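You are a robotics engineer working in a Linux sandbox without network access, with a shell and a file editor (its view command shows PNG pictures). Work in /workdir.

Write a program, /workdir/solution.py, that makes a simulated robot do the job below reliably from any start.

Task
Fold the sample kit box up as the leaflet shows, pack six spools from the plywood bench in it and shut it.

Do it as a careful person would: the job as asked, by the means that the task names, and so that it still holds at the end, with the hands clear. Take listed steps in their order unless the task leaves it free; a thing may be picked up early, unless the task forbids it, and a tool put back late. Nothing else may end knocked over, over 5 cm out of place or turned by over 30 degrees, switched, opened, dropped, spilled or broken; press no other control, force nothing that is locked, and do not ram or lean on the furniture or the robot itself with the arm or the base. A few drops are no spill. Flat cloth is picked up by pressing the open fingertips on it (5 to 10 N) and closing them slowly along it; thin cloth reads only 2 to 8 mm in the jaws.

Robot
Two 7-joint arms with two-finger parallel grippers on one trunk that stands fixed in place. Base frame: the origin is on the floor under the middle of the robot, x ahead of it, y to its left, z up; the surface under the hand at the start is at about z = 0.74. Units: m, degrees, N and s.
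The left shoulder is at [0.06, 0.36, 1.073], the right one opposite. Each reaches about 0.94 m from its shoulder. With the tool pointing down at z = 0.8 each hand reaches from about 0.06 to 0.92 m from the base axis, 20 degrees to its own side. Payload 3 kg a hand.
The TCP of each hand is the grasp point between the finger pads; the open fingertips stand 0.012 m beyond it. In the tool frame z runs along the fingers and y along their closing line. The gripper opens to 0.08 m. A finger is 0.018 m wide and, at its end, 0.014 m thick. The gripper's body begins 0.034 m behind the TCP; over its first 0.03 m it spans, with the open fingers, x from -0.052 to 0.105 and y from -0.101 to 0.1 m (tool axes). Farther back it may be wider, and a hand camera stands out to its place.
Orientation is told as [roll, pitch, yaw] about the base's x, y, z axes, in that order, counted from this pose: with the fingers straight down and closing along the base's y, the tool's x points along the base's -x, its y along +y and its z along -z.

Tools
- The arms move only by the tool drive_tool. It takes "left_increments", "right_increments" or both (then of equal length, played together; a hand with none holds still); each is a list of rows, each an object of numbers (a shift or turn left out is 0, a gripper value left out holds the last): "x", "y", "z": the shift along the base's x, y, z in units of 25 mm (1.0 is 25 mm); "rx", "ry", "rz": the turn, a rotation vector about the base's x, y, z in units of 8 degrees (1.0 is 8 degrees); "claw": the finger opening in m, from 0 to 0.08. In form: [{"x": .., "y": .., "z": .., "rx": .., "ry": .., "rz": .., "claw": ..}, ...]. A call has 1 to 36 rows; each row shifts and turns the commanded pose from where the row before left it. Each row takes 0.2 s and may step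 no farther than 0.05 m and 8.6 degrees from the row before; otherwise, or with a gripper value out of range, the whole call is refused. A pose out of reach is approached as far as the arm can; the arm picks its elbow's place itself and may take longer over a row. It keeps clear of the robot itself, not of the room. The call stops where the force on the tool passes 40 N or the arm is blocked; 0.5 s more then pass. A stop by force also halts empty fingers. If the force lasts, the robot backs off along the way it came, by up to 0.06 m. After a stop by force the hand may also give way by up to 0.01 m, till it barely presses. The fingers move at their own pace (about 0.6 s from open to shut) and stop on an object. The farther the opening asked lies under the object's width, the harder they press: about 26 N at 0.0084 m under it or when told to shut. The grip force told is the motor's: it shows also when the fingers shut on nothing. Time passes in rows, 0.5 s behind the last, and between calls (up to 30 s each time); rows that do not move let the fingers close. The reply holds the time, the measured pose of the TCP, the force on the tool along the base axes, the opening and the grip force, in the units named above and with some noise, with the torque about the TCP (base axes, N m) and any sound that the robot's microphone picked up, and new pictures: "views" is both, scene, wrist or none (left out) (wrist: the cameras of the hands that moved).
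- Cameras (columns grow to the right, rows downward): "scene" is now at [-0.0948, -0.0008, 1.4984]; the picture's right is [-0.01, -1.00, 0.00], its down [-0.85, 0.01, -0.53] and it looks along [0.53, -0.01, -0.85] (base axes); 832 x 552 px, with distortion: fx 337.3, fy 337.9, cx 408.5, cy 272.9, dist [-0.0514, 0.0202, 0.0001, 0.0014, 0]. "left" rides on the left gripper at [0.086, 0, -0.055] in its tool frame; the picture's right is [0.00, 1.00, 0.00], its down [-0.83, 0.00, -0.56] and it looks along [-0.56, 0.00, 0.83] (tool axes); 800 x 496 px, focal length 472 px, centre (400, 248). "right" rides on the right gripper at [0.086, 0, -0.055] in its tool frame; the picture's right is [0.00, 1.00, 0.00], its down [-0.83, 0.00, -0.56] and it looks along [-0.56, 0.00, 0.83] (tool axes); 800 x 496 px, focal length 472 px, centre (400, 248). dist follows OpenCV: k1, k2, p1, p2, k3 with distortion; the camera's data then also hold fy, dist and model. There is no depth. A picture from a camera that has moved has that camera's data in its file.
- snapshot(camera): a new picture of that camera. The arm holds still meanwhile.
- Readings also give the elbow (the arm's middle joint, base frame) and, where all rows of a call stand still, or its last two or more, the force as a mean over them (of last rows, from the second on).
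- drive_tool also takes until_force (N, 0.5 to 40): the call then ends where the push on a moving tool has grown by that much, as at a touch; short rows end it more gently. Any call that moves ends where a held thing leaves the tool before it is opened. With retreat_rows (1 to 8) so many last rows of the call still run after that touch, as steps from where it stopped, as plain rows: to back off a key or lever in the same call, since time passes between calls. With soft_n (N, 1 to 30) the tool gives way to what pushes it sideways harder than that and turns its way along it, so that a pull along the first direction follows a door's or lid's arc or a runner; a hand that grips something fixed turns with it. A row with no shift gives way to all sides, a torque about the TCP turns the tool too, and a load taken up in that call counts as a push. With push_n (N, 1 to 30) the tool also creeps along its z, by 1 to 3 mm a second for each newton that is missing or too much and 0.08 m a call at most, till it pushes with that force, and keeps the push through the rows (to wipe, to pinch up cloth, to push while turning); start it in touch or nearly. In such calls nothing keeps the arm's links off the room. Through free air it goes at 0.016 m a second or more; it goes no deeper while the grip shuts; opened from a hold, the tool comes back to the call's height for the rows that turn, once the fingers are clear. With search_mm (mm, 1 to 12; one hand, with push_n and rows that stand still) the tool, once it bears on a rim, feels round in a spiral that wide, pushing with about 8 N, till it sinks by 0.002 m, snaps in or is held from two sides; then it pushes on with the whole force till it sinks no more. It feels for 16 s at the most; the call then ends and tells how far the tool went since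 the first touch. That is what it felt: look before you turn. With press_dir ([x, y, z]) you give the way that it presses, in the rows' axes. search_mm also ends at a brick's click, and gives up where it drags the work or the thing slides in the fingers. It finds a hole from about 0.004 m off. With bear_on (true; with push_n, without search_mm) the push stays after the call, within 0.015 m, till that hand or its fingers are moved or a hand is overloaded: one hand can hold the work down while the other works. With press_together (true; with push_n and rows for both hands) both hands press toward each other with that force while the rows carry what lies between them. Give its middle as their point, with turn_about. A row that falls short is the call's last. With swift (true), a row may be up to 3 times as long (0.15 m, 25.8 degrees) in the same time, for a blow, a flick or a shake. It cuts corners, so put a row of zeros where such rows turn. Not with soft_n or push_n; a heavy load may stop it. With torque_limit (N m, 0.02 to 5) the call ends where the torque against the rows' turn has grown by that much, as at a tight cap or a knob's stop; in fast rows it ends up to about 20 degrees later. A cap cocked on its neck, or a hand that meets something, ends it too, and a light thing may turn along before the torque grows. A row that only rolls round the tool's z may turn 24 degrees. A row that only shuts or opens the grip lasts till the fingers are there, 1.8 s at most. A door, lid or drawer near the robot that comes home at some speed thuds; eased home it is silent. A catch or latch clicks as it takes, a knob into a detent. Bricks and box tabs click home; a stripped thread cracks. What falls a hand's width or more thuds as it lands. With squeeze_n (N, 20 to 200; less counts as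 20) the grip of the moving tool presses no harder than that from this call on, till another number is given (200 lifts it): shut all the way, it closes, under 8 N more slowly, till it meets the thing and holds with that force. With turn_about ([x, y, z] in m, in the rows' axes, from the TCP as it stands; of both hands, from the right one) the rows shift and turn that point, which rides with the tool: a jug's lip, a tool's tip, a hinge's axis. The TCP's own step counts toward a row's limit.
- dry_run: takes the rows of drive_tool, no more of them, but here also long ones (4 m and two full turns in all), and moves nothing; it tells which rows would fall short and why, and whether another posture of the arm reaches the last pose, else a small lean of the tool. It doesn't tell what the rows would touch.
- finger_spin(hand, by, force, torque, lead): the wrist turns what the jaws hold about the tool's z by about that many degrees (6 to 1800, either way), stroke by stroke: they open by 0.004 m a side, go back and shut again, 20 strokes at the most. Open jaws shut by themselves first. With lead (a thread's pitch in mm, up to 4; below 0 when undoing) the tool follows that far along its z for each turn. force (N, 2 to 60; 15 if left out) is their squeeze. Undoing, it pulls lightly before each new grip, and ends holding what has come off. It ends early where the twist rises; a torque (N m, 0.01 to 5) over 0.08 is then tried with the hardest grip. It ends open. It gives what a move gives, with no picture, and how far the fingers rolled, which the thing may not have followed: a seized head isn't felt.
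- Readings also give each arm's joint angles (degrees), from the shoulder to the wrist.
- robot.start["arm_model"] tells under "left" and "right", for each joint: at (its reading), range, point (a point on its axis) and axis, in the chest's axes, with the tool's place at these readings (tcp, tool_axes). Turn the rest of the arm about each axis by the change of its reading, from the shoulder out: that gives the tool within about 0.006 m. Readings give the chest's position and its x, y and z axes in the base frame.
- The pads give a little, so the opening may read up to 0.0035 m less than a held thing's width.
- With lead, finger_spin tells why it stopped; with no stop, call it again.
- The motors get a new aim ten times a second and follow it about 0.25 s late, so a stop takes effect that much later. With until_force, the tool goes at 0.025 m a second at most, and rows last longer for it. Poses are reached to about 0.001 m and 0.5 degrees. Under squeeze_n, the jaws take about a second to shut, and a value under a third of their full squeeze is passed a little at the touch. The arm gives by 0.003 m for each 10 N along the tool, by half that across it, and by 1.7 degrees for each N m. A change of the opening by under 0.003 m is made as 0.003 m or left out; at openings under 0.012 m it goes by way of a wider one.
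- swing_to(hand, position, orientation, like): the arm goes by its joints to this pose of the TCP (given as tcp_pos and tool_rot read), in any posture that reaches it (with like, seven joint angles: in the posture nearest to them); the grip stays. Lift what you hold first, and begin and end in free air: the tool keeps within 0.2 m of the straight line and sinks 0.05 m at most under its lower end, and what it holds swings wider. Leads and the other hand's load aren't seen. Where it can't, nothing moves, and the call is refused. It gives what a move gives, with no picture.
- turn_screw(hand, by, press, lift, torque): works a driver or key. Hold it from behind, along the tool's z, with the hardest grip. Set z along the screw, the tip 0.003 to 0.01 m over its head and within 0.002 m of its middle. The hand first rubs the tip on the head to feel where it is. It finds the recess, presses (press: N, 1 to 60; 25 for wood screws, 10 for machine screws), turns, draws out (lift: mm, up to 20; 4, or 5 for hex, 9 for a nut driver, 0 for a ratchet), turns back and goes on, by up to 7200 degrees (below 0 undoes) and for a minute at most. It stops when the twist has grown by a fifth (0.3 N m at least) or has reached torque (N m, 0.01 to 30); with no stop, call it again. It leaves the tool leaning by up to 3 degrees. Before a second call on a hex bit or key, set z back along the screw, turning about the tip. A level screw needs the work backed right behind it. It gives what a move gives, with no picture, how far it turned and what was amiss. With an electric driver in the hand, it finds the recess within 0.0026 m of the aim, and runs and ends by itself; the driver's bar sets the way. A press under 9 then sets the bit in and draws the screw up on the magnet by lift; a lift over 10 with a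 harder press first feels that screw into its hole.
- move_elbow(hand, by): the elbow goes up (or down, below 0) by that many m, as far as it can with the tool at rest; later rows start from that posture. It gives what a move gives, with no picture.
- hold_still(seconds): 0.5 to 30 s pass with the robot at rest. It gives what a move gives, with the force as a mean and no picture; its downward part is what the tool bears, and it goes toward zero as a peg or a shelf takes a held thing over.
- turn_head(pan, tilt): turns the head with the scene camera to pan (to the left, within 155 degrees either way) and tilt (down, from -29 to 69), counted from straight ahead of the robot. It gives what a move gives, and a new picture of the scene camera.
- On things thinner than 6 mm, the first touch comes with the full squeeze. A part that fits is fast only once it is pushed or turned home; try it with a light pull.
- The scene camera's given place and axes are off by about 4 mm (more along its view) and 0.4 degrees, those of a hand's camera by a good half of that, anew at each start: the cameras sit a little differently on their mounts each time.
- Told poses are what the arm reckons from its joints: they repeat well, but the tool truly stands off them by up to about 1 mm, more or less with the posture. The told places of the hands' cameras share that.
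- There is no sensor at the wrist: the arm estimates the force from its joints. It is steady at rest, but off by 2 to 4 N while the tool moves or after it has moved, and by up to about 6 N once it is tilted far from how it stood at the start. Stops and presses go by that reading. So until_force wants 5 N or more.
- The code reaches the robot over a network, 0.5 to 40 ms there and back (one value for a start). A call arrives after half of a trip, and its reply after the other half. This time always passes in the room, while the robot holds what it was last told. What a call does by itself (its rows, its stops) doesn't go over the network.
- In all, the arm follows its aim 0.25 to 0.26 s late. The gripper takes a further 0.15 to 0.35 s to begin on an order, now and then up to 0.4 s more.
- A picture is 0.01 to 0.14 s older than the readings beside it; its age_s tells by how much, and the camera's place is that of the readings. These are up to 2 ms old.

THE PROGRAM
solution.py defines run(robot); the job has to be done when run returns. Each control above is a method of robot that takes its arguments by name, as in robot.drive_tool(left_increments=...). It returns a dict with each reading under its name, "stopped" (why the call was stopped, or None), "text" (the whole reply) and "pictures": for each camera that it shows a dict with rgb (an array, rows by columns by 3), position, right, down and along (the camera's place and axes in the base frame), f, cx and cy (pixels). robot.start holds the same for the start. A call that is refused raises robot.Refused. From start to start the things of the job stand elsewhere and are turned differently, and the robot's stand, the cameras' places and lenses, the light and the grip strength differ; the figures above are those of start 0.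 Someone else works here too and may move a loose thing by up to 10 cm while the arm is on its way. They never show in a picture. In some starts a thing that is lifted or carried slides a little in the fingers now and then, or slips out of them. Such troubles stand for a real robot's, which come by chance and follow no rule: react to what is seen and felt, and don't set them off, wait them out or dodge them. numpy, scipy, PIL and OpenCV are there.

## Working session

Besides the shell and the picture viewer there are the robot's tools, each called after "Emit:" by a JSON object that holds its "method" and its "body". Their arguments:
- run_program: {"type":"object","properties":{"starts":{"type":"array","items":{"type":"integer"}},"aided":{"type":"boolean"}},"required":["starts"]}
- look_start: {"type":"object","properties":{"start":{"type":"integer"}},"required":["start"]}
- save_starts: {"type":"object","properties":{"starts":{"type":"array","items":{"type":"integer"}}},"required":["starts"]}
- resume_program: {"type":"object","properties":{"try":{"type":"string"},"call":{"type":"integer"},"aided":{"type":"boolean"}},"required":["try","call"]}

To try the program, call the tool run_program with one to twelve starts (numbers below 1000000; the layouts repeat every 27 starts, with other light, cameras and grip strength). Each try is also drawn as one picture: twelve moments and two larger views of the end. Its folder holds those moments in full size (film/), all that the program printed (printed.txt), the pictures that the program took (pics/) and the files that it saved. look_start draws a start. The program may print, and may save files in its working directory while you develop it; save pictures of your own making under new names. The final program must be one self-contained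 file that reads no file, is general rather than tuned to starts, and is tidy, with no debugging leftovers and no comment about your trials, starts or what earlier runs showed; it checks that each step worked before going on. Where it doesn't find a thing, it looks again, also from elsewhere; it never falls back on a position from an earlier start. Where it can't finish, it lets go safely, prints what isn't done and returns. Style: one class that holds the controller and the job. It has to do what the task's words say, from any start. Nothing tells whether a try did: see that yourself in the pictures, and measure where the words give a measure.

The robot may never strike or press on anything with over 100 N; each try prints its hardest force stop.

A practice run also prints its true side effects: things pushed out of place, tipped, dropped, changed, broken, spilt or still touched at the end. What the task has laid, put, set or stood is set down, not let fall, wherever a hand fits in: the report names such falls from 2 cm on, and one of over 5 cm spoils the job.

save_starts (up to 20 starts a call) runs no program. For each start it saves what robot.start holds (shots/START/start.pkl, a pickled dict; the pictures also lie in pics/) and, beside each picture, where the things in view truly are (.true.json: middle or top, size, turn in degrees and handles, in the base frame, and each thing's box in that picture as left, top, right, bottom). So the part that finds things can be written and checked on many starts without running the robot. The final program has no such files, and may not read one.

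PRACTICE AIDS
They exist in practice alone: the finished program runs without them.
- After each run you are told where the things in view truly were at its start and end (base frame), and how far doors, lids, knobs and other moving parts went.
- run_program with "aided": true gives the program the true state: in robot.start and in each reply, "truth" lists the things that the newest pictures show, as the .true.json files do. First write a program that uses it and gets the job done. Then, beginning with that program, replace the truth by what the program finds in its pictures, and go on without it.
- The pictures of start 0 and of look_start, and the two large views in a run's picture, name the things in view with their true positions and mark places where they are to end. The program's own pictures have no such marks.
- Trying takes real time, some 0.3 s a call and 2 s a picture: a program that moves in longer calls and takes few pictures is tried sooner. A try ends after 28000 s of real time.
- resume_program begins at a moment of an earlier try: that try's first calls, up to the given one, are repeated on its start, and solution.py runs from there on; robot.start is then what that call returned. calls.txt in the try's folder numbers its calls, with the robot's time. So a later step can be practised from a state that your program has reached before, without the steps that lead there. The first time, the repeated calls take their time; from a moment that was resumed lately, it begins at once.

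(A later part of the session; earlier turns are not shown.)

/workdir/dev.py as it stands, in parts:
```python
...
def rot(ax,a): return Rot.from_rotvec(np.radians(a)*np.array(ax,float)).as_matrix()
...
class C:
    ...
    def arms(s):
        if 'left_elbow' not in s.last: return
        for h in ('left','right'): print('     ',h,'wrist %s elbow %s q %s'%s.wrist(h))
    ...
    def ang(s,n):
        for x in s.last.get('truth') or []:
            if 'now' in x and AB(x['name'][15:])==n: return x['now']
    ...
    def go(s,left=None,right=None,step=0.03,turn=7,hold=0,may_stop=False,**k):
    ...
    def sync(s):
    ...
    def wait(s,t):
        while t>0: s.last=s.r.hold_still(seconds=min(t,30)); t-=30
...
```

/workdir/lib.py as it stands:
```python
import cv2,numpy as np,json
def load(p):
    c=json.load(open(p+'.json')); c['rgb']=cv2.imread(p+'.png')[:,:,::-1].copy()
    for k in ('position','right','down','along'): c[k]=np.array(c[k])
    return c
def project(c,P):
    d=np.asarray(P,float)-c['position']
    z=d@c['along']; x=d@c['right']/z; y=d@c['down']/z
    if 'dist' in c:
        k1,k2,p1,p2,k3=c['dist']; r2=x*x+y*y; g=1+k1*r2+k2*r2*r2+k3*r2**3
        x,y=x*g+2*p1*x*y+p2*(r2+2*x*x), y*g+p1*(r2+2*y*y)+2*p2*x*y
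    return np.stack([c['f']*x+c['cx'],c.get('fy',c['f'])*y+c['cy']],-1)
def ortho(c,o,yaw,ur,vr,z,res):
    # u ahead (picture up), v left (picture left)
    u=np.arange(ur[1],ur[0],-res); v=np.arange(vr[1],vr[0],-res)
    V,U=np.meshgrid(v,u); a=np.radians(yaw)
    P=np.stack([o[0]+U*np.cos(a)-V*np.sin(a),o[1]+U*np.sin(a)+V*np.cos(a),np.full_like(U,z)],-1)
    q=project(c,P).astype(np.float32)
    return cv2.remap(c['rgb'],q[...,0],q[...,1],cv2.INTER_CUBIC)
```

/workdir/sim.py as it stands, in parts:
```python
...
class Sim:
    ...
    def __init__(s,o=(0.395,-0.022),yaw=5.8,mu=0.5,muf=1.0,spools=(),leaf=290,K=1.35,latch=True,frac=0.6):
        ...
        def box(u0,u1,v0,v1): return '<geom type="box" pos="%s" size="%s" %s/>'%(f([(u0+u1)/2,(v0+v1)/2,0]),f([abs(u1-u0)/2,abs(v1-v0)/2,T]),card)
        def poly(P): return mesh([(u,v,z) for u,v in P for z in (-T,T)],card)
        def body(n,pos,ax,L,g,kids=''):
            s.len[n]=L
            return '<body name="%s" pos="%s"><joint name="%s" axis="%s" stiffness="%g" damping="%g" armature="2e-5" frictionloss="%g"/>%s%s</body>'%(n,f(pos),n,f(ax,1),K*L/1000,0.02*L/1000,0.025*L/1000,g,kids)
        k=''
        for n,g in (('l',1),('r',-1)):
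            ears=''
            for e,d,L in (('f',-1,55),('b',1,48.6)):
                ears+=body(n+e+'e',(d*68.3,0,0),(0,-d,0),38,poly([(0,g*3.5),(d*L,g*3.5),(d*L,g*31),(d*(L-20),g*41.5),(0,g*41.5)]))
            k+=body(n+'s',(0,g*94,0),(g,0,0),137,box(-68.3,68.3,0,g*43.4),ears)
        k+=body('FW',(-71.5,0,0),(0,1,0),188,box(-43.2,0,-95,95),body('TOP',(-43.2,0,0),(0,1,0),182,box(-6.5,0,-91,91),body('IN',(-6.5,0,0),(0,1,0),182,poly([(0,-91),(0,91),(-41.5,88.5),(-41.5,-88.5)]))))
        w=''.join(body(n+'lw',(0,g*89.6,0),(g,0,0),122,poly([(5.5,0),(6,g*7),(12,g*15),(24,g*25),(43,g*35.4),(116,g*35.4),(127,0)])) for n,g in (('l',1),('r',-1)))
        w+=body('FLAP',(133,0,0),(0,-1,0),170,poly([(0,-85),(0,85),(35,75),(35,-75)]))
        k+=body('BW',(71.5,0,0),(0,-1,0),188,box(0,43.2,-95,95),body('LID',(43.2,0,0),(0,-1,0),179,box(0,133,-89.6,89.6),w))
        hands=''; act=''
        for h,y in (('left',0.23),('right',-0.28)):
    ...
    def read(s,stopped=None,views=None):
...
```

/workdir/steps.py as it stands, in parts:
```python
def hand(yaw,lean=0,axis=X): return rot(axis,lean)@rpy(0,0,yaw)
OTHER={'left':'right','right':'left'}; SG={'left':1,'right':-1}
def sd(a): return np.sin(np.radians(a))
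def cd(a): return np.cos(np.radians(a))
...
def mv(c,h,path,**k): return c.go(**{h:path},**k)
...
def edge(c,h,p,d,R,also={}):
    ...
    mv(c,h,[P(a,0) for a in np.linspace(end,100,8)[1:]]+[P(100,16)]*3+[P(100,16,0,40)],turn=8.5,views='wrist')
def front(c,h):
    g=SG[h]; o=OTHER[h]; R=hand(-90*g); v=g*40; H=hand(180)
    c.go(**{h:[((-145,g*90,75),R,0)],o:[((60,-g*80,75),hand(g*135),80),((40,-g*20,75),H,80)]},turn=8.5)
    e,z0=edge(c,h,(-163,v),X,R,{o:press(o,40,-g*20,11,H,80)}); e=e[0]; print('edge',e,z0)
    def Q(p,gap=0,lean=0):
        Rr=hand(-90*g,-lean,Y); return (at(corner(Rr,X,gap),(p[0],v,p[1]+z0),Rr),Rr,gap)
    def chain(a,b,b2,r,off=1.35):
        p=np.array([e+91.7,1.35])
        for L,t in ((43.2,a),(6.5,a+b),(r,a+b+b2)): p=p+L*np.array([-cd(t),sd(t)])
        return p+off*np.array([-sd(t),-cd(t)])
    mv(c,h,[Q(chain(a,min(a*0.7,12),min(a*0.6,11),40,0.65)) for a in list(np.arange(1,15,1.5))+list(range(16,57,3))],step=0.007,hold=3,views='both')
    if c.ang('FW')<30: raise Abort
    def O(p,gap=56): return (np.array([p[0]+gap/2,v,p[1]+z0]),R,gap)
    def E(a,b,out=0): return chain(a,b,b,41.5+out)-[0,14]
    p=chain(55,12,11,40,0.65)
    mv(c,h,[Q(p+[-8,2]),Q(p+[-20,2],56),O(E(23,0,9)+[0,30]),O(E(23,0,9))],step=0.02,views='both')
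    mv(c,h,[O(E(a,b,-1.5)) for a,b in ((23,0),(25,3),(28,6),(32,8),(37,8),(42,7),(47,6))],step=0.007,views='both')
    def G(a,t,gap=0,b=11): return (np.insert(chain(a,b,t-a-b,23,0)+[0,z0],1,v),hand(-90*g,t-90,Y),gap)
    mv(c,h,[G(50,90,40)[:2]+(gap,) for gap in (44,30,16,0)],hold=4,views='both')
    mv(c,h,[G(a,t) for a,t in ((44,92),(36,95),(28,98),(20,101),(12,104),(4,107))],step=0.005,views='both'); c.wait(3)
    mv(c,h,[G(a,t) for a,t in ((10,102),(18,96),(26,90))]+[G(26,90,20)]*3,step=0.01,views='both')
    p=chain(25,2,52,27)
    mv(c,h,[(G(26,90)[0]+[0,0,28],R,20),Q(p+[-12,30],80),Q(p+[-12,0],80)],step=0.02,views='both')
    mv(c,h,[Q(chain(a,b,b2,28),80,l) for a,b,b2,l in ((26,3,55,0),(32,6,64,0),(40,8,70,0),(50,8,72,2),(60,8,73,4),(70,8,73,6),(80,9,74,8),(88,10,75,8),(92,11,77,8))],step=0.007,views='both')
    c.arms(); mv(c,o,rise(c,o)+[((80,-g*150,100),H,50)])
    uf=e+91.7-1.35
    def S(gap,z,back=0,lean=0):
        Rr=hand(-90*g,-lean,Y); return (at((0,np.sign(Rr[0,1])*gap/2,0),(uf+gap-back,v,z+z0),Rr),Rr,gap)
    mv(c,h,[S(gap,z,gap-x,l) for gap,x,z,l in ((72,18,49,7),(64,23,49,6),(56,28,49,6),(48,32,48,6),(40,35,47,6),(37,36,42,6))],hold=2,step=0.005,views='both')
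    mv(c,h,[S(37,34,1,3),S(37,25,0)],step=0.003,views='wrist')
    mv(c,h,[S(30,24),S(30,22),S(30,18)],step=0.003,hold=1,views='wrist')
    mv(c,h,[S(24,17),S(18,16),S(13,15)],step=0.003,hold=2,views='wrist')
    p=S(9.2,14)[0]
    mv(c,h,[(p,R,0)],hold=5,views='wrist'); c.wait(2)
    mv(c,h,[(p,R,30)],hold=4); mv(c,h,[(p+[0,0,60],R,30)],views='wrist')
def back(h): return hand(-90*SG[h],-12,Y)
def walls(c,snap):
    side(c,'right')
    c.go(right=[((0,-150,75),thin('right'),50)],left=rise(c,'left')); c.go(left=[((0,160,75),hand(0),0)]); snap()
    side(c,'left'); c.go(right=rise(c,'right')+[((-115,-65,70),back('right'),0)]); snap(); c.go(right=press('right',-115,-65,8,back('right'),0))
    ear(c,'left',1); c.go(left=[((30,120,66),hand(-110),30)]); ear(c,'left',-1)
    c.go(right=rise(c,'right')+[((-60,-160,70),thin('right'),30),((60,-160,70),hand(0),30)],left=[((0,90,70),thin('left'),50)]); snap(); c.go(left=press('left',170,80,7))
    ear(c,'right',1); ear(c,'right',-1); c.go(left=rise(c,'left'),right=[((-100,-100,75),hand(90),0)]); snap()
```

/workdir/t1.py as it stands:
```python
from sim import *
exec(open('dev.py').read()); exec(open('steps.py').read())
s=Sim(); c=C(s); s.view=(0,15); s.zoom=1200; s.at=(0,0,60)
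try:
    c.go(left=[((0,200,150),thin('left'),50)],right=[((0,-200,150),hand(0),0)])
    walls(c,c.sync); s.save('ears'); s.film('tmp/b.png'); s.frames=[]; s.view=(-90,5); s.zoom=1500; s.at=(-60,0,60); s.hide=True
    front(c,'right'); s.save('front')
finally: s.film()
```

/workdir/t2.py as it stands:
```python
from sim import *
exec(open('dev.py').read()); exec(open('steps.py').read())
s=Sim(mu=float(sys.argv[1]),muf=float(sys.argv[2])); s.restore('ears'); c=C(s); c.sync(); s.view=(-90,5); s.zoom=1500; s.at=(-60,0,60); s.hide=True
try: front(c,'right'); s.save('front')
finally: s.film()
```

```bash
cd /workdir; head -16 runs/016_start0/printed.txt | cut -c1-160; ls runs/016_start0/pics | grep png; python3 -c "
import cv2,numpy as np,glob
F=sorted(glob.glob('runs/016_start0/pics/*_left.png'))
cv2.imwrite('tmp/a1.png',np.vstack([cv2.imread(f) for f in F[:2]]))
"
```

```text
    BOX [0.399, -0.021, 0.742] -85.0 t0, lfe=87.7, ls=76.8, rbe=87.2, rfe=87.1
t140.3 l tip[-19.4 149.8  75.3] F[-0.   1.1  0.8] o30.4 r tip[ -59.6 -199.7   95. ] F[-0.1  0.7 -0.1] o0.0
t143.2 l tip[69.5 -1.5 48.3] F[ 1.2  2.1 -0.3] o80.0
    BOX [0.399, -0.021, 0.742] -85.0 t0, lbe=87.1, lfe=87.7, ls=76.8, rbe=87.2, rfe=87.1, rs=77.1
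t144.3 l tip[69.5 -1.  44.2] F[1.4 1.5 2. ] o80.0
    BOX [0.399, -0.021, 0.741] -85.0 t0, lbe=87.1, lfe=87.7, ls=76.8, rbe=86.9, rfe=87.1, rs=77.4
t145.0 l tip[70.  -1.1 43.1] F[0.7 3.1 5.9] o79.4
    BOX [0.399, -0.021, 0.741] -85.0 t0, lbe=86.6, lfe=87.7, ls=77.6, rbe=86.8, rfe=87.1, rs=78.4
t145.8 l tip[70.8 -1.4 42.7] F[0.8 3.1 8.1] o79.0
    BOX [0.399, -0.021, 0.741] -85.0 t0, lbe=85.8, lfe=87.7, ls=78.2, rbe=85.9, rfe=87.1, rs=78.7
t146.5 l tip[71.1 -1.4 41.8] F[ 0.   3.6 11.2] o78.1
    BOX [0.399, -0.021, 0.741] -85.0 t0, lbe=85.6, lfe=87.7, ls=79.1, rbe=85.7, rfe=87.1, rs=79.2
t147.2 l tip[71.8 -1.5 41.3] F[-0.2  4.4 13.6] o77.8
    BOX [0.399, -0.021, 0.741] -85.0 t0, lbe=84.8, lfe=87.7, ls=79.8, rbe=84.8, rfe=87.1, rs=79.4
t148.0 l tip[69.7 -1.1 60.1] F[1.3 1.1 0.1] o80.0
t149.3 l tip[40.2 -1.2 20.4] F[0.6 1.3 1.3] o80.0
072_scene.png
074_left.png
074_scene.png
075_scene.png
076_scene.png
077_scene.png
078_scene.png
079_scene.png
081_scene.png
082_scene.png
083_scene.png
084_scene.png
085_scene.png
086_scene.png
087_left.png
089_scene.png
090_scene.png
091_scene.png
092_scene.png
093_scene.png
094_scene.png
095_left.png
097_scene.png
```

View /workdir/tmp/a1.png

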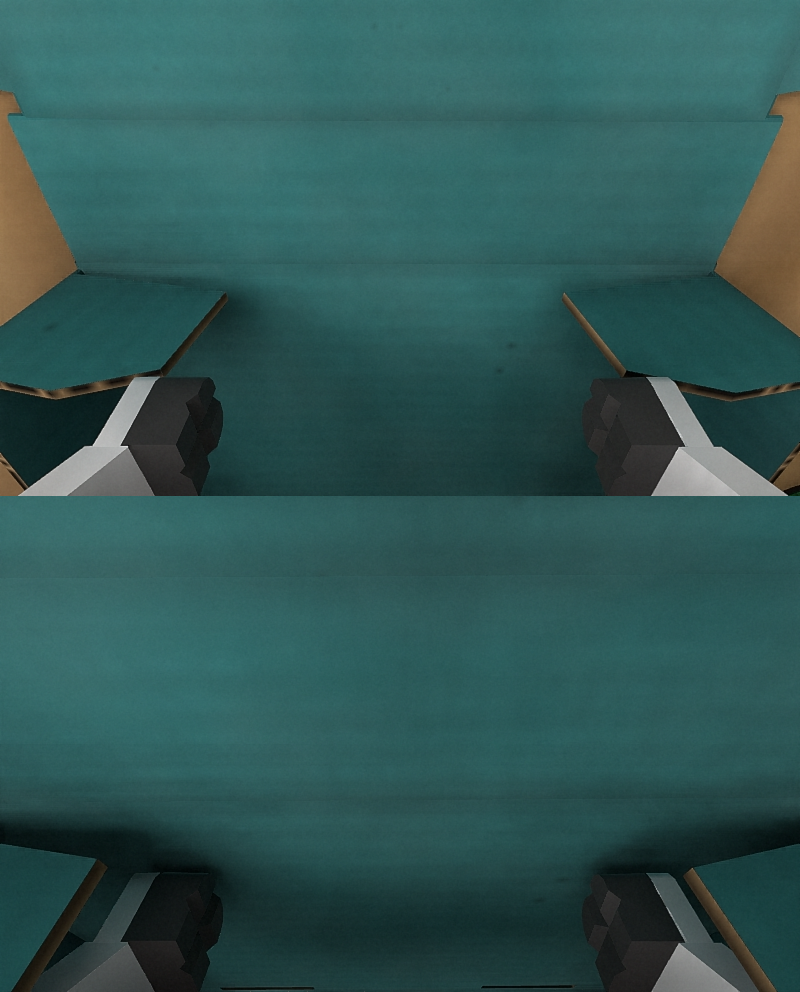

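```bash
cd /workdir && python3 - <<'E'
from lib import *
exec(open('dev.py').read())
c=load('runs/016_start0/pics/074_left')
print(c.keys(), c['position'])
import os
print([f for f in os.listdir('runs/016_start0/pics') if f.startswith('074')])
o=np.array([0.399,-0.021,0.74]); B=rot(Z,5.2)
ims=[]
for g,th,ph in ((1,76.8,87.1),(-1,77.1,87.2)):
    # ear plane coordinates l (along), h (height)
    l=np.arange(-5,60,0.08); h=np.arange(50,-5,-0.08); L,H=np.meshgrid(l,h)
    t,p=np.radians([th,ph])
    eh=np.array([0,g*np.cos(t),np.sin(t)]); n=np.array([0,-g*np.sin(t),np.cos(t)]); el=np.cos(p)*X+np.sin(p)*n; en=np.sin(p)*X-np.cos(p)*n
    P=np.array([68.3,g*94,1.35])+L[...,None]*el+H[...,None]*eh+1.35*en
    q=project(c,o+P@B.T/1000).astype(np.float32)
    im=cv2.remap(c['rgb'],q[...,0],q[...,1],cv2.INTER_CUBIC)[:,:,::-1].copy()
    im=np.clip(im*1.8,0,255).astype(np.uint8)
    for a in range(0,60,10):
        for b in range(0,50,10): cv2.circle(im,(int((a+5)/0.08),int((50-b)/0.08)),2,(0,0,255),-1)
    ims.append(im)
cv2.imwrite('tmp/a1.png',np.hstack(ims))
E
```

```text
dict_keys(['position', 'right', 'down', 'along', 'f', 'cx', 'cy', 'age_s', 'rgb']) [ 0.5531 -0.0085  0.8555]
['074_left.png', '074_scene.png', '074_left.json', '074_scene.json']
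```

View /workdir/tmp/a1.png

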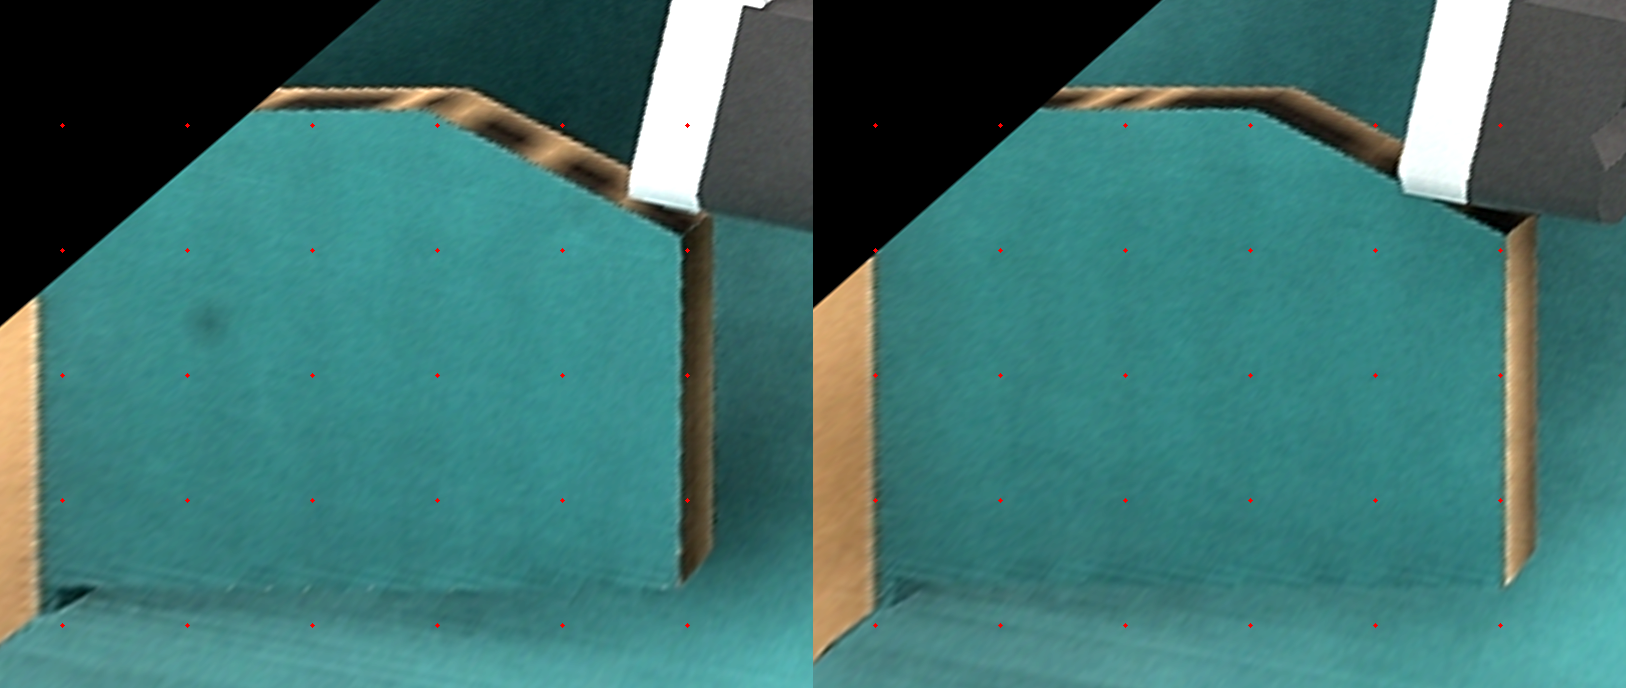

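```bash
cd /workdir && python3 - <<'E'
s=open('sim.py').read()
s=s.replace("(('f',-1,55),('b',1,48.6))","(('f',-1,56.4),('b',1,50))")
open('sim.py','w').write(s)
s=open('steps.py').read()
a=s.index('def front('); b=s.index('def back(')
new='''def chain(a,b,b2,r,off=1.35):
    p=np.array([-71.5,1.35])
    for L,t in ((43.2,a),(6.5,a+b),(r,a+b+b2)): p=p+L*np.array([-cd(t),sd(t)])
    return p+off*np.array([-sd(t),-cd(t)])
def front(c,h):
    g=SG[h]; o=OTHER[h]; R=hand(-90*g); v=g*52; H=hand(180,20,Y)
    c.go(**{h:[((-145,g*90,75),R,0)],o:[((60,-g*80,75),hand(g*135),80),((30,-g*10,75),H,80)]},turn=8.5)
    e,z0=edge(c,h,(-163,v),X,R,{o:[((25,0,z+2),H,80,st) for z,st in ((60,30),(9,20),(3,1.5),(-6,2))]}); du=e[0]+163.2; print('edge',e,z0)
    def Q(p,gap=0): return (np.array([p[0]+du-14-gap/2,v,p[1]+z0]),R,gap)
    mv(c,h,[Q(chain(a,min(a*0.7,12),min(a*0.6,11),40,0.65)) for a in list(np.arange(1,15,1.5))+list(range(16,57,3))],step=0.007,hold=3,views='both')
    if c.ang('FW')<30: raise Abort
    def E(a,b,out=0,low=11): return chain(a,b,b,41.5+out)-[0,low]
    p=chain(55,12,11,40,0.65)
    mv(c,h,[Q(p+[-8,2]),Q(p+[-24,0]),Q(E(23,0,9)+[0,30]),Q(E(23,0,9))],step=0.02,views='both')
    mv(c,h,[Q(E(a,b,-1)) for a,b in ((23,0),(25,3),(28,6),(32,8),(38,9),(44,9),(50,10),(56,10),(62,10),(68,11))]+[Q(chain(a,11,10,31)) for a in range(74,99,6)],step=0.007,views='both')
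    c.wait(3)
    mv(c,h,[Q(chain(a,b,b,31)) for a,b in ((85,8),(70,4),(55,0))]+[Q(E(42,0))],step=0.015,views='both')
    def T(th,u,press=0):
        half=94+31.2*cd(th)-50*sd(th)
        return ((u,0,z0+1.35+31.2*sd(th)+50*cd(th)-press),H,min(80,2*(half-12.5)))
    mv(c,o,[((25,0,56),H,80),((70,0,56),H,80),((70,0,46),H,80,5)],views='both')
    mv(c,o,[T(th,u,p) for th,u,p in ((77,70,0),(80,69,1),(83,68,1),(86,66,1),(89,64,1),(92,62,1),(93,60,3),(93,60,8))],step=0.001,views='both')
    c.arms()
    G=40
    mv(c,h,[Q(E(42,0),G)]+[Q(E(a,b),G) for a,b in ((52,0),(60,1),(67,3),(74,5))]+[Q(chain(a,b,b2,32),G) for a,b,b2 in ((80,7,6),(86,9,8),(90,12,11))],step=0.007,views='both')
    mv(c,h,[Q(chain(90,b,14,r),G) for b,r in ((20,32),(30,33),(40,34),(50,35),(60,36),(68,37),(76,38))],step=0.007,views='both')
    def S(f,r,clear):
        p=chain(90,90,f,r); u0=-72.85-clear
        return (np.array([(p[0]+u0)/2+du,v,p[1]+z0]),R,p[0]-u0)
    mv(c,h,[S(0,25,3),S(10,26,3),S(20,27,2),S(30,28,1),S(40,29,0)],step=0.003,views='both')
    mv(c,h,[S(50,30,0),S(58,30,0),S(66,31,0),S(74,31,0),S(82,32,0)],step=0.002,views='both')
    p=S(90,32,0)[0]
    mv(c,h,[(p,R,0)],hold=5,views='both'); c.wait(2)
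    mv(c,h,[(p,R,24)],hold=4); mv(c,h,[(p+[0,0,60],R,24)],views='both')
    mv(c,o,[T(92,62,1),T(89,64),((64,0,75),H,80)],step=0.005,views='both')
'''
open('steps.py','w').write(s[:a]+new+s[b:])
E
python3 t1.py 2>&1 | tail -42 | cut -c1-170
```

```text
t121.8 r tip[-113.2  -94.    26.1] F[ 0.3 -0.3  0.2] o2.4 
t125.9 r tip[-32.  -67.6  26.2] F[-0.4 -0.2  0.4] o2.4 
    BOX [0.3947, -0.0218, 0.7415] -84.1 t0.1, lbe=83.3, lfe=82.6, ls=74.6, rbe=83.2, rfe=143.8, rs=89.8
t133.1 r tip[-60.5 -49.7  66. ] F[0. 0. 0.] o16.0 
    BOX [0.3946, -0.0218, 0.7415] -84.11 t0.1, lbe=83.3, lfe=82.6, ls=74.6, rbe=83.2, rfe=82.8, rs=74.4
t134.8 l tip[170.  80.  70.] F[-0. -0.  0.] o50.0 r tip[-100. -100.   75.] F[0. 0. 0.] o0.0 
hits {('left_body', 'right_conn'): 84.6}
t137.7 l tip[30. 10. 75.] F[ 0.  -0.1 -0. ] o80.0 r tip[-145.  -90.   75.] F[-0.  0.  0.] o0.0 
t141.2 l tip[25.  -0.1  4.5] F[ 0.  -0.3 23.9] o80.0 r tip[-144.9  -51.5    2.9] F[-0.4  2.8  6.7] o0.0 
t143.1 r tip[-181.   -52.     0.9] F[-0. -0. -0.] o0.0 
t144.2 r tip[-176.5  -52.     0.9] F[-2.4 -0.1 -0. ] o-0.2 
t144.9 r tip[-175.9  -52.1    0.9] F[-8.6 -0.6  0.1] o-0.5 
edge [-162.75042023  -52.            0.        ] 0.1999999999999994
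t150.8 r tip[-122.3  -52.1   83.1] F[-4.7 -0.6  3.3] o-0.3 
    BOX [0.3951, -0.0218, 0.7413] -84.04 t0.0, FW=56.4, IN=8.8, TOP=9.9, lbe=83.3, lfe=82.6, ls=74.5, rbe=83.1, rfe=82.2, rs=76.1
t152.7 r tip[-177.8  -52.    28.5] F[-0. -0. -0.] o0.0 
    BOX [0.3948, -0.0218, 0.7413] -84.05 t0.0, FW=24.3, lbe=83.2, lfe=82.7, ls=74.5, rbe=83.1, rfe=82.2, rs=76.1
t159.2 r tip[-65.4 -51.7  78. ] F[-12.    1.2  -0.7] o-0.4 
    BOX [0.3954, -0.0214, 0.7413] -83.92 t0.0, FW=96.3, IN=8.9, TOP=10.8, lbe=83.2, lfe=112.3, ls=75.2, rbe=83.1, rfe=112.6, rs=75.5
t164.6 r tip[-153.7  -52.    50.6] F[-0.1 -0.  -0. ] o0.0 
    BOX [0.395, -0.0217, 0.7413] -84.05 t0.0, FW=52.2, lbe=83.3, lfe=84.4, ls=75.0, rbe=83.1, rfe=84.6, rs=75.2
t166.3 l tip[70.  0. 46.] F[0.  0.1 0. ] o80.0 
    BOX [0.395, -0.0217, 0.7413] -84.05 t0.0, FW=51.6, lbe=83.2, lfe=84.5, ls=75.0, rbe=83.1, rfe=84.6, rs=75.2
t173.0 l tip[60.   0.  22.1] F[ 0. -0. -0.] o59.9 
    BOX [0.395, -0.0219, 0.7413] -84.05 t0.0, FW=50.8, lbe=83.1, lfe=84.5, ls=75.7, rbe=82.8, rfe=84.6, rs=76.6
t177.7 r tip[-92.9 -52.   82.2] F[-2.3  0.   3.2] o39.6 
    BOX [0.4017, -0.0208, 0.7413] -83.67 t0.0, FW=89.5, IN=5.1, TOP=6.0, lbe=83.1, lfe=89.5, ls=75.4, rbe=82.8, rfe=89.5, rs=75.9
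t180.4 r tip[-60.4 -51.9  51.1] F[1.2 0.6 9.5] o40.2 
    BOX [0.4015, -0.0208, 0.7413] -83.66 t0.1, FW=92.4, IN=13.9, TOP=66.9, lbe=83.1, lfe=109.8, ls=83.4, rbe=82.9, rfe=109.8, rs=83.4
t182.9 r tip[-56.5 -52.   39. ] F[ 1.2  0.2 33.2] o31.2 
    BOX [0.4018, -0.0209, 0.7412] -83.7 t0.1, FW=91.3, IN=23.9, TOP=86.3, lbe=83.1, lfe=105.7, ls=92.3, rbe=82.8, rfe=105.8, rs=92.3
t185.6 r tip[-64.4 -52.1  18.6] F[ 5.2 -0.6 14.9] o15.3 
    BOX [0.3953, -0.0226, 0.7413] -84.3 t0.1, FW=91.0, IN=61.8, TOP=102.5, lbe=83.0, lfe=90.0, ls=90.8, rbe=82.9, rfe=90.0, rs=91.0
   click
t187.3 r tip[-68.4 -52.5  18.7] F[-2.9 -2.8 16.7] o8.1 
    BOX [0.3954, -0.0229, 0.7413] -84.16 t0.1, FW=89.1, IN=87.7, TOP=93.3, lbe=82.9, lfe=89.4, ls=89.7, rbe=82.8, rfe=89.4, rs=89.7
t191.1 r tip[-67.8 -52.   12.8] F[0.2 0.  0.2] o24.0 
t192.0 r tip[-67.8 -52.   72.7] F[-0.  0.  0.] o24.0 
    BOX [0.3933, -0.0232, 0.7413] -84.42 t0.0, FW=87.9, IN=80.2, TOP=82.9, lbe=80.7, lfe=89.3, ls=88.7, rbe=82.7, rfe=89.3, rs=88.7
t194.9 l tip[64. -0. 75.] F[-0. -0.  0.] o80.0 
    BOX [0.3955, -0.028, 0.7414] -85.3 t0.0, FW=87.9, IN=80.2, TOP=82.8, lbe=82.4, lfe=89.3, ls=88.6, rbe=82.6, rfe=89.3, rs=88.6
hits {('left_body', 'right_conn'): 84.6, ('rfe', 'right_body'): 139.4, ('left_wrist', 'right_body'): 158.5, ('FLAP', 'leaflet'): 174.9}
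```

View /workdir/tmp/a.png

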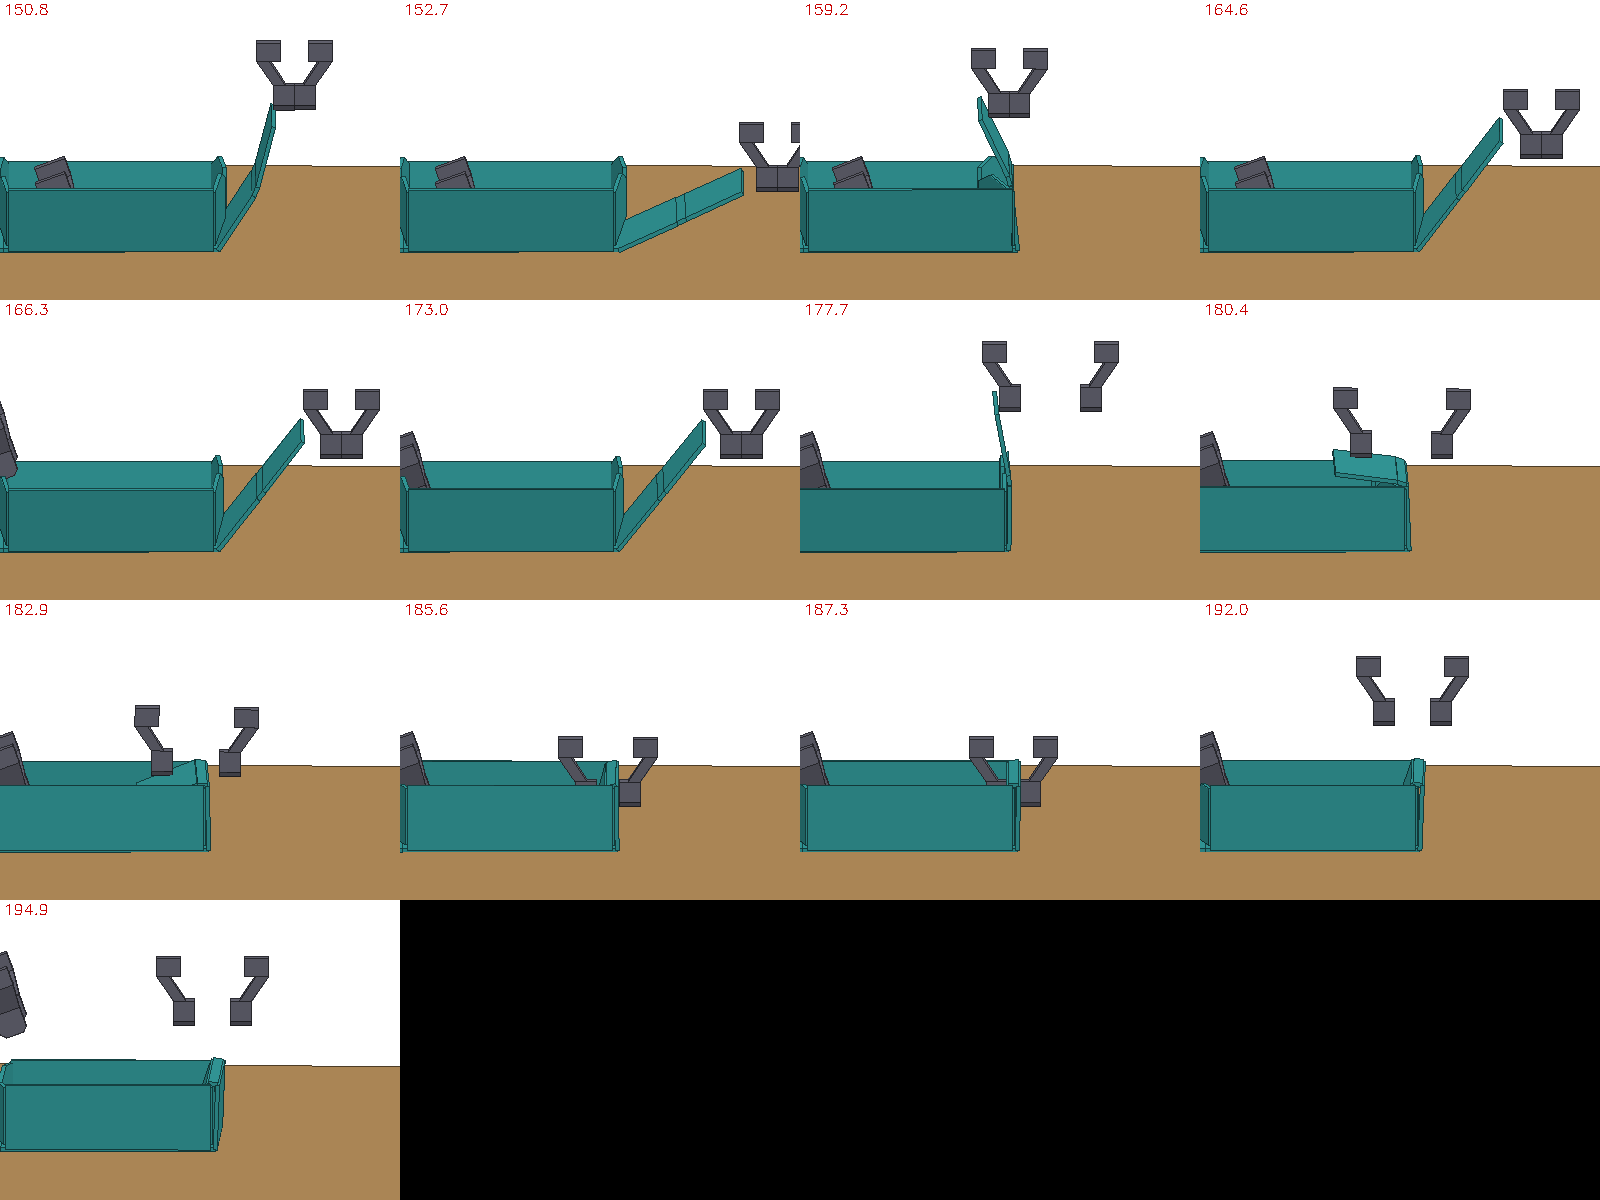

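```bash
cd /workdir && python3 - <<'E'
s=open('steps.py').read()
a=s.index('def front('); b=s.index('def back(')
new='''def front(c,h,square=False):
    g=SG[h]; o=OTHER[h]; R=hand(-90*g); v=g*35; H=hand(180,20,Y); G=40
    c.go(**{h:[((-145,g*90,75),R,0)],o:[((60,-g*80,75),hand(g*135),30),((30,-g*40,75),H,30)]},turn=8.5)
    e,z0=edge(c,h,(-163,v),X,R,{o:[((30,-g*40,z+2),H,30,st) for z,st in ((60,30),(9,20),(3,1.5),(-6,2))]}); du=e[0]+163.2; print('edge',e,z0)
    def Q(p,gap=0): return (np.array([p[0]+du-14-gap/2,v,p[1]+z0]),R,gap)
    mv(c,h,[Q(chain(a,min(a*0.7,12),min(a*0.6,11),40,0.65)) for a in list(np.arange(1,15,1.5))+list(range(16,57,3))],step=0.007,hold=3,views='both')
    if c.ang('FW')<30: raise Abort
    def E(a,b,out=0,low=11): return chain(a,b,b,41.5+out)-[0,low]
    p=chain(55,12,11,40,0.65)
    mv(c,h,[Q(p+[-8,2]),Q(p+[-24,0],G),Q(E(23,0,9)+[0,30],G),Q(E(23,0,9),G)],step=0.02,views='both')
    mv(c,h,[Q(E(a,b,-1),G) for a,b in ((23,0),(25,3),(28,6),(32,8),(38,9),(44,9),(50,10),(56,10),(62,10),(68,11))]+[Q(chain(a,11,10,32),G) for a in (74,80,86,90)],step=0.007,views='both')
    c.arms()
    mv(c,h,[Q(chain(90,b,14,r),G) for b,r in ((20,32),(30,33),(40,34))],step=0.007,views='both')
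    mv(c,h,[Q(chain(90,b,14,r),G) for b,r in ((50,35),(60,36),(68,37),(76,38))],step=0.007,views='both')
    def S(f,r,clear):
        p=chain(90,90,f,r); u0=-72.85-clear
        return (np.array([(p[0]+u0)/2+du,v,p[1]+z0]),R,p[0]-u0)
    mv(c,h,[S(0,28,3),S(10,29,3),S(20,30,2)],step=0.003,views='both')
    mv(c,h,[S(30,30,1),S(40,30,0),S(50,30,0)],step=0.003,views='both')
    mv(c,h,[S(58,30,0),S(66,30,0),S(74,30,0),S(82,30,0)],step=0.002,views='both')
    p=S(90,30,0)[0]
    mv(c,h,[(p,R,0)],hold=5,views='both'); c.wait(2)
    mv(c,h,[(p,R,24)],hold=4); mv(c,h,[(p+[0,0,60],R,24)],views='both')
'''
open('steps.py','w').write(s[:a]+new+s[b:])
E
cat > e.py <<'E'
def run(robot):
    c=C(robot,o=(0.399,-0.021),yaw=5.2)
    def snap(): c.snap('scene'); c.sync()
    try:
        snap()
        c.go(left=[((-20,150,75),hand(-100),30)],right=[((60,-150,75),hand(90),0)]); c.go(right=[((-145,-120,75),hand(90),0)]); snap()
        front(c,'right'); c.go(right=[((-40,-150,150),hand(90),0)],views='both')
    except Abort: print('abort')
E
cat dev.py steps.py e.py > solution.py; python3 t2.py 0.5 1 | tail -22 | cut -c1-150;  python3 t2.py 0.9 1 | tail -22 | cut -c1-150
```

```text
t150.9 r tip[-122.1  -35.7   83.2] F[-5.2 -3.4  4.5] o-0.3 
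    BOX [0.3949, -0.023, 0.7413] -84.11 t0.0, FW=56.3, IN=9.4, TOP=10.5, lbe=83.1, lfe=82.8, ls=72.2, rbe=83.1, rfe=83.4, rs=76.6
t153.0 r tip[-197.6  -35.    28.2] F[-0. -0. -0.] o40.0 
    BOX [0.3946, -0.0232, 0.7413] -84.12 t0.1, FW=24.2, lbe=83.1, lfe=82.8, ls=72.0, rbe=83.1, rfe=83.3, rs=76.0
t158.9 r tip[-94.3 -35.2  80.6] F[-4.4 -1.  -1.7] o39.3 
    BOX [0.3945, -0.0234, 0.7422] -83.99 t0.8, BW=1.1, FW=92.2, IN=6.4, TOP=7.9, lbe=83.0, lfe=94.9, ls=70.3, rbe=83.1, rfe=96.2, rs=75.0
t160.4 r tip[-74.8 -35.2  72.1] F[-4.3 -1.3  4.5] o39.3 
    BOX [0.3948, -0.0235, 0.7412] -84.11 t0.0, FW=105.1, IN=9.8, TOP=12.0, lbe=82.9, lfe=122.4, ls=64.6, rbe=82.9, rfe=126.0, rs=68.1
t162.1 r tip[-60.8 -35.7  54.4] F[-2.8 -3.6 19.8] o39.9 
    BOX [0.3945, -0.0242, 0.7412] -84.25 t0.0, FW=107.7, IN=20.9, TOP=34.7, lbe=82.6, lfe=139.4, ls=66.5, rbe=82.6, rfe=139.1, rs=69.1
t163.8 r tip[-55.9 -35.8  49.6] F[-8.7 -4.1 39.4] o38.7 
    BOX [0.3966, -0.024, 0.7411] -84.19 t0.0, FW=109.3, IN=28.8, TOP=31.6, lbe=82.4, lfe=145.0, ls=67.8, rbe=82.7, rfe=144.0, rs=71.7
t165.5 r tip[-56.1 -35.6  46.7] F[ 6.2 -3.4 68.1] o31.2 
    BOX [0.3958, -0.0238, 0.741] -84.11 t0.1, FW=103.8, IN=28.4, TOP=44.7, lbe=82.1, lfe=148.5, ls=69.7, rbe=82.8, rfe=147.1, rs=73.9
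t167.6 r tip[-61.8 -35.4  46.7] F[16.3 -2.2 88.9] o16.8 
    BOX [0.3922, -0.0241, 0.741] -84.25 t0.2, FW=90.5, IN=14.5, TOP=73.2, lbe=75.3, lfe=149.8, ls=71.9, rbe=82.7, rfe=148.2, rs=77.0
t169.3 r tip[-65.1 -35.8  46.1] F[11.1 -3.7 88.7] o4.8 
    BOX [0.3891, -0.0246, 0.741] -84.16 t0.1, FW=82.1, IN=10.2, TOP=86.2, lbe=54.9, lfe=153.3, ls=75.4, rbe=82.6, rfe=151.7, rs=79.4
t173.1 r tip[-67.9 -35.3  45.2] F[-2.1 -1.5 86.1] o13.2 
t174.0 r tip[-67.6 -35.   74.5] F[-0.1  0.1  0.1] o24.0 
    BOX [0.389, -0.0238, 0.7413] -84.11 t0.1, FW=60.5, IN=13.2, TOP=48.4, lbe=63.3, lfe=93.8, ls=79.5, rbe=82.6, rfe=92.4, rs=76.6
hits {('left_body', 'ls'): 139.4, ('left_body', 'right_body'): 161.5, ('lbe', 'left_body'): 162.1}
t150.9 r tip[-122.4  -35.4   83.1] F[-5.1 -2.2  4.2] o-0.3 
    BOX [0.3948, -0.0224, 0.7413] -84.01 t0.1, FW=56.2, IN=9.3, TOP=10.4, lbe=83.1, lfe=83.0, ls=74.1, rbe=83.2, rfe=83.2, rs=75.3
t153.0 r tip[-197.9  -35.    28.2] F[-0. -0. -0.] o40.0 
    BOX [0.3946, -0.0225, 0.7413] -84.1 t0.1, FW=24.1, lbe=83.1, lfe=83.0, ls=74.0, rbe=83.2, rfe=83.1, rs=74.9
t158.9 r tip[-94.6 -35.3  80.7] F[-4.3 -1.5 -1.5] o39.3 
    BOX [0.3945, -0.0228, 0.7422] -83.97 t0.8, BW=1.1, FW=92.0, IN=6.5, TOP=7.9, lbe=83.0, lfe=94.3, ls=72.1, rbe=83.2, rfe=94.8, rs=74.4
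t160.4 r tip[-75.1 -35.2  72.3] F[-4.6 -0.9  5. ] o39.2 
    BOX [0.3947, -0.0227, 0.7413] -84.05 t0.0, FW=103.7, IN=10.9, TOP=13.2, lbe=82.7, lfe=121.8, ls=66.6, rbe=82.9, rfe=127.3, rs=71.2
t162.1 r tip[-60.9 -36.1  56.2] F[-2.1 -5.6 24.5] o40.0 
    BOX [0.3953, -0.0239, 0.7412] -84.31 t0.0, FW=107.7, IN=28.9, TOP=24.8, lbe=82.8, lfe=132.8, ls=68.6, rbe=82.8, rfe=133.4, rs=70.0
t163.8 r tip[-56.8 -36.   51.9] F[-11.3  -5.   46. ] o38.0 
    BOX [0.3965, -0.0237, 0.7411] -84.34 t0.0, FW=109.0, IN=35.0, TOP=23.0, lbe=83.1, lfe=135.5, ls=70.2, rbe=83.1, rfe=136.8, rs=70.9
t165.5 r tip[-55.4 -35.9  47.8] F[10.  -4.2 71.8] o32.0 
    BOX [0.3955, -0.0236, 0.741] -84.33 t0.1, FW=107.4, IN=45.7, TOP=22.6, lbe=83.1, lfe=138.2, ls=71.8, rbe=83.3, rfe=139.9, rs=72.4
t167.6 r tip[-60.7 -35.8  48.2] F[22.4 -3.7 93.1] o18.1 
    BOX [0.391, -0.0239, 0.741] -84.26 t0.2, FW=95.2, IN=32.6, TOP=50.3, lbe=64.2, lfe=136.2, ls=73.1, rbe=83.2, rfe=141.4, rs=72.9
t169.3 r tip[-64.1 -36.3  47.7] F[17.2 -6.2 92.7] o4.4 
    BOX [0.387, -0.0247, 0.741] -84.15 t0.2, FW=86.6, IN=22.4, TOP=69.7, lbe=35.0, lfe=138.7, ls=76.8, rbe=83.0, rfe=145.9, rs=75.5
t173.1 r tip[-66.9 -35.4  46.1] F[ 4.4 -2.1 88.3] o11.3 
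t174.0 r tip[-67.9 -34.9  74.5] F[-0.2  0.3  0.2] o24.0 
    BOX [0.3861, -0.023, 0.7413] -84.01 t0.1, FW=62.6, IN=20.3, TOP=41.9, lbe=42.2, lfe=85.1, ls=77.5, rbe=82.9, rfe=88.5, rs=74.4
hits {('left_body', 'ls'): 139.4, ('left_body', 'right_body'): 161.5, ('lbe', 'left_body'): 165.5}
```

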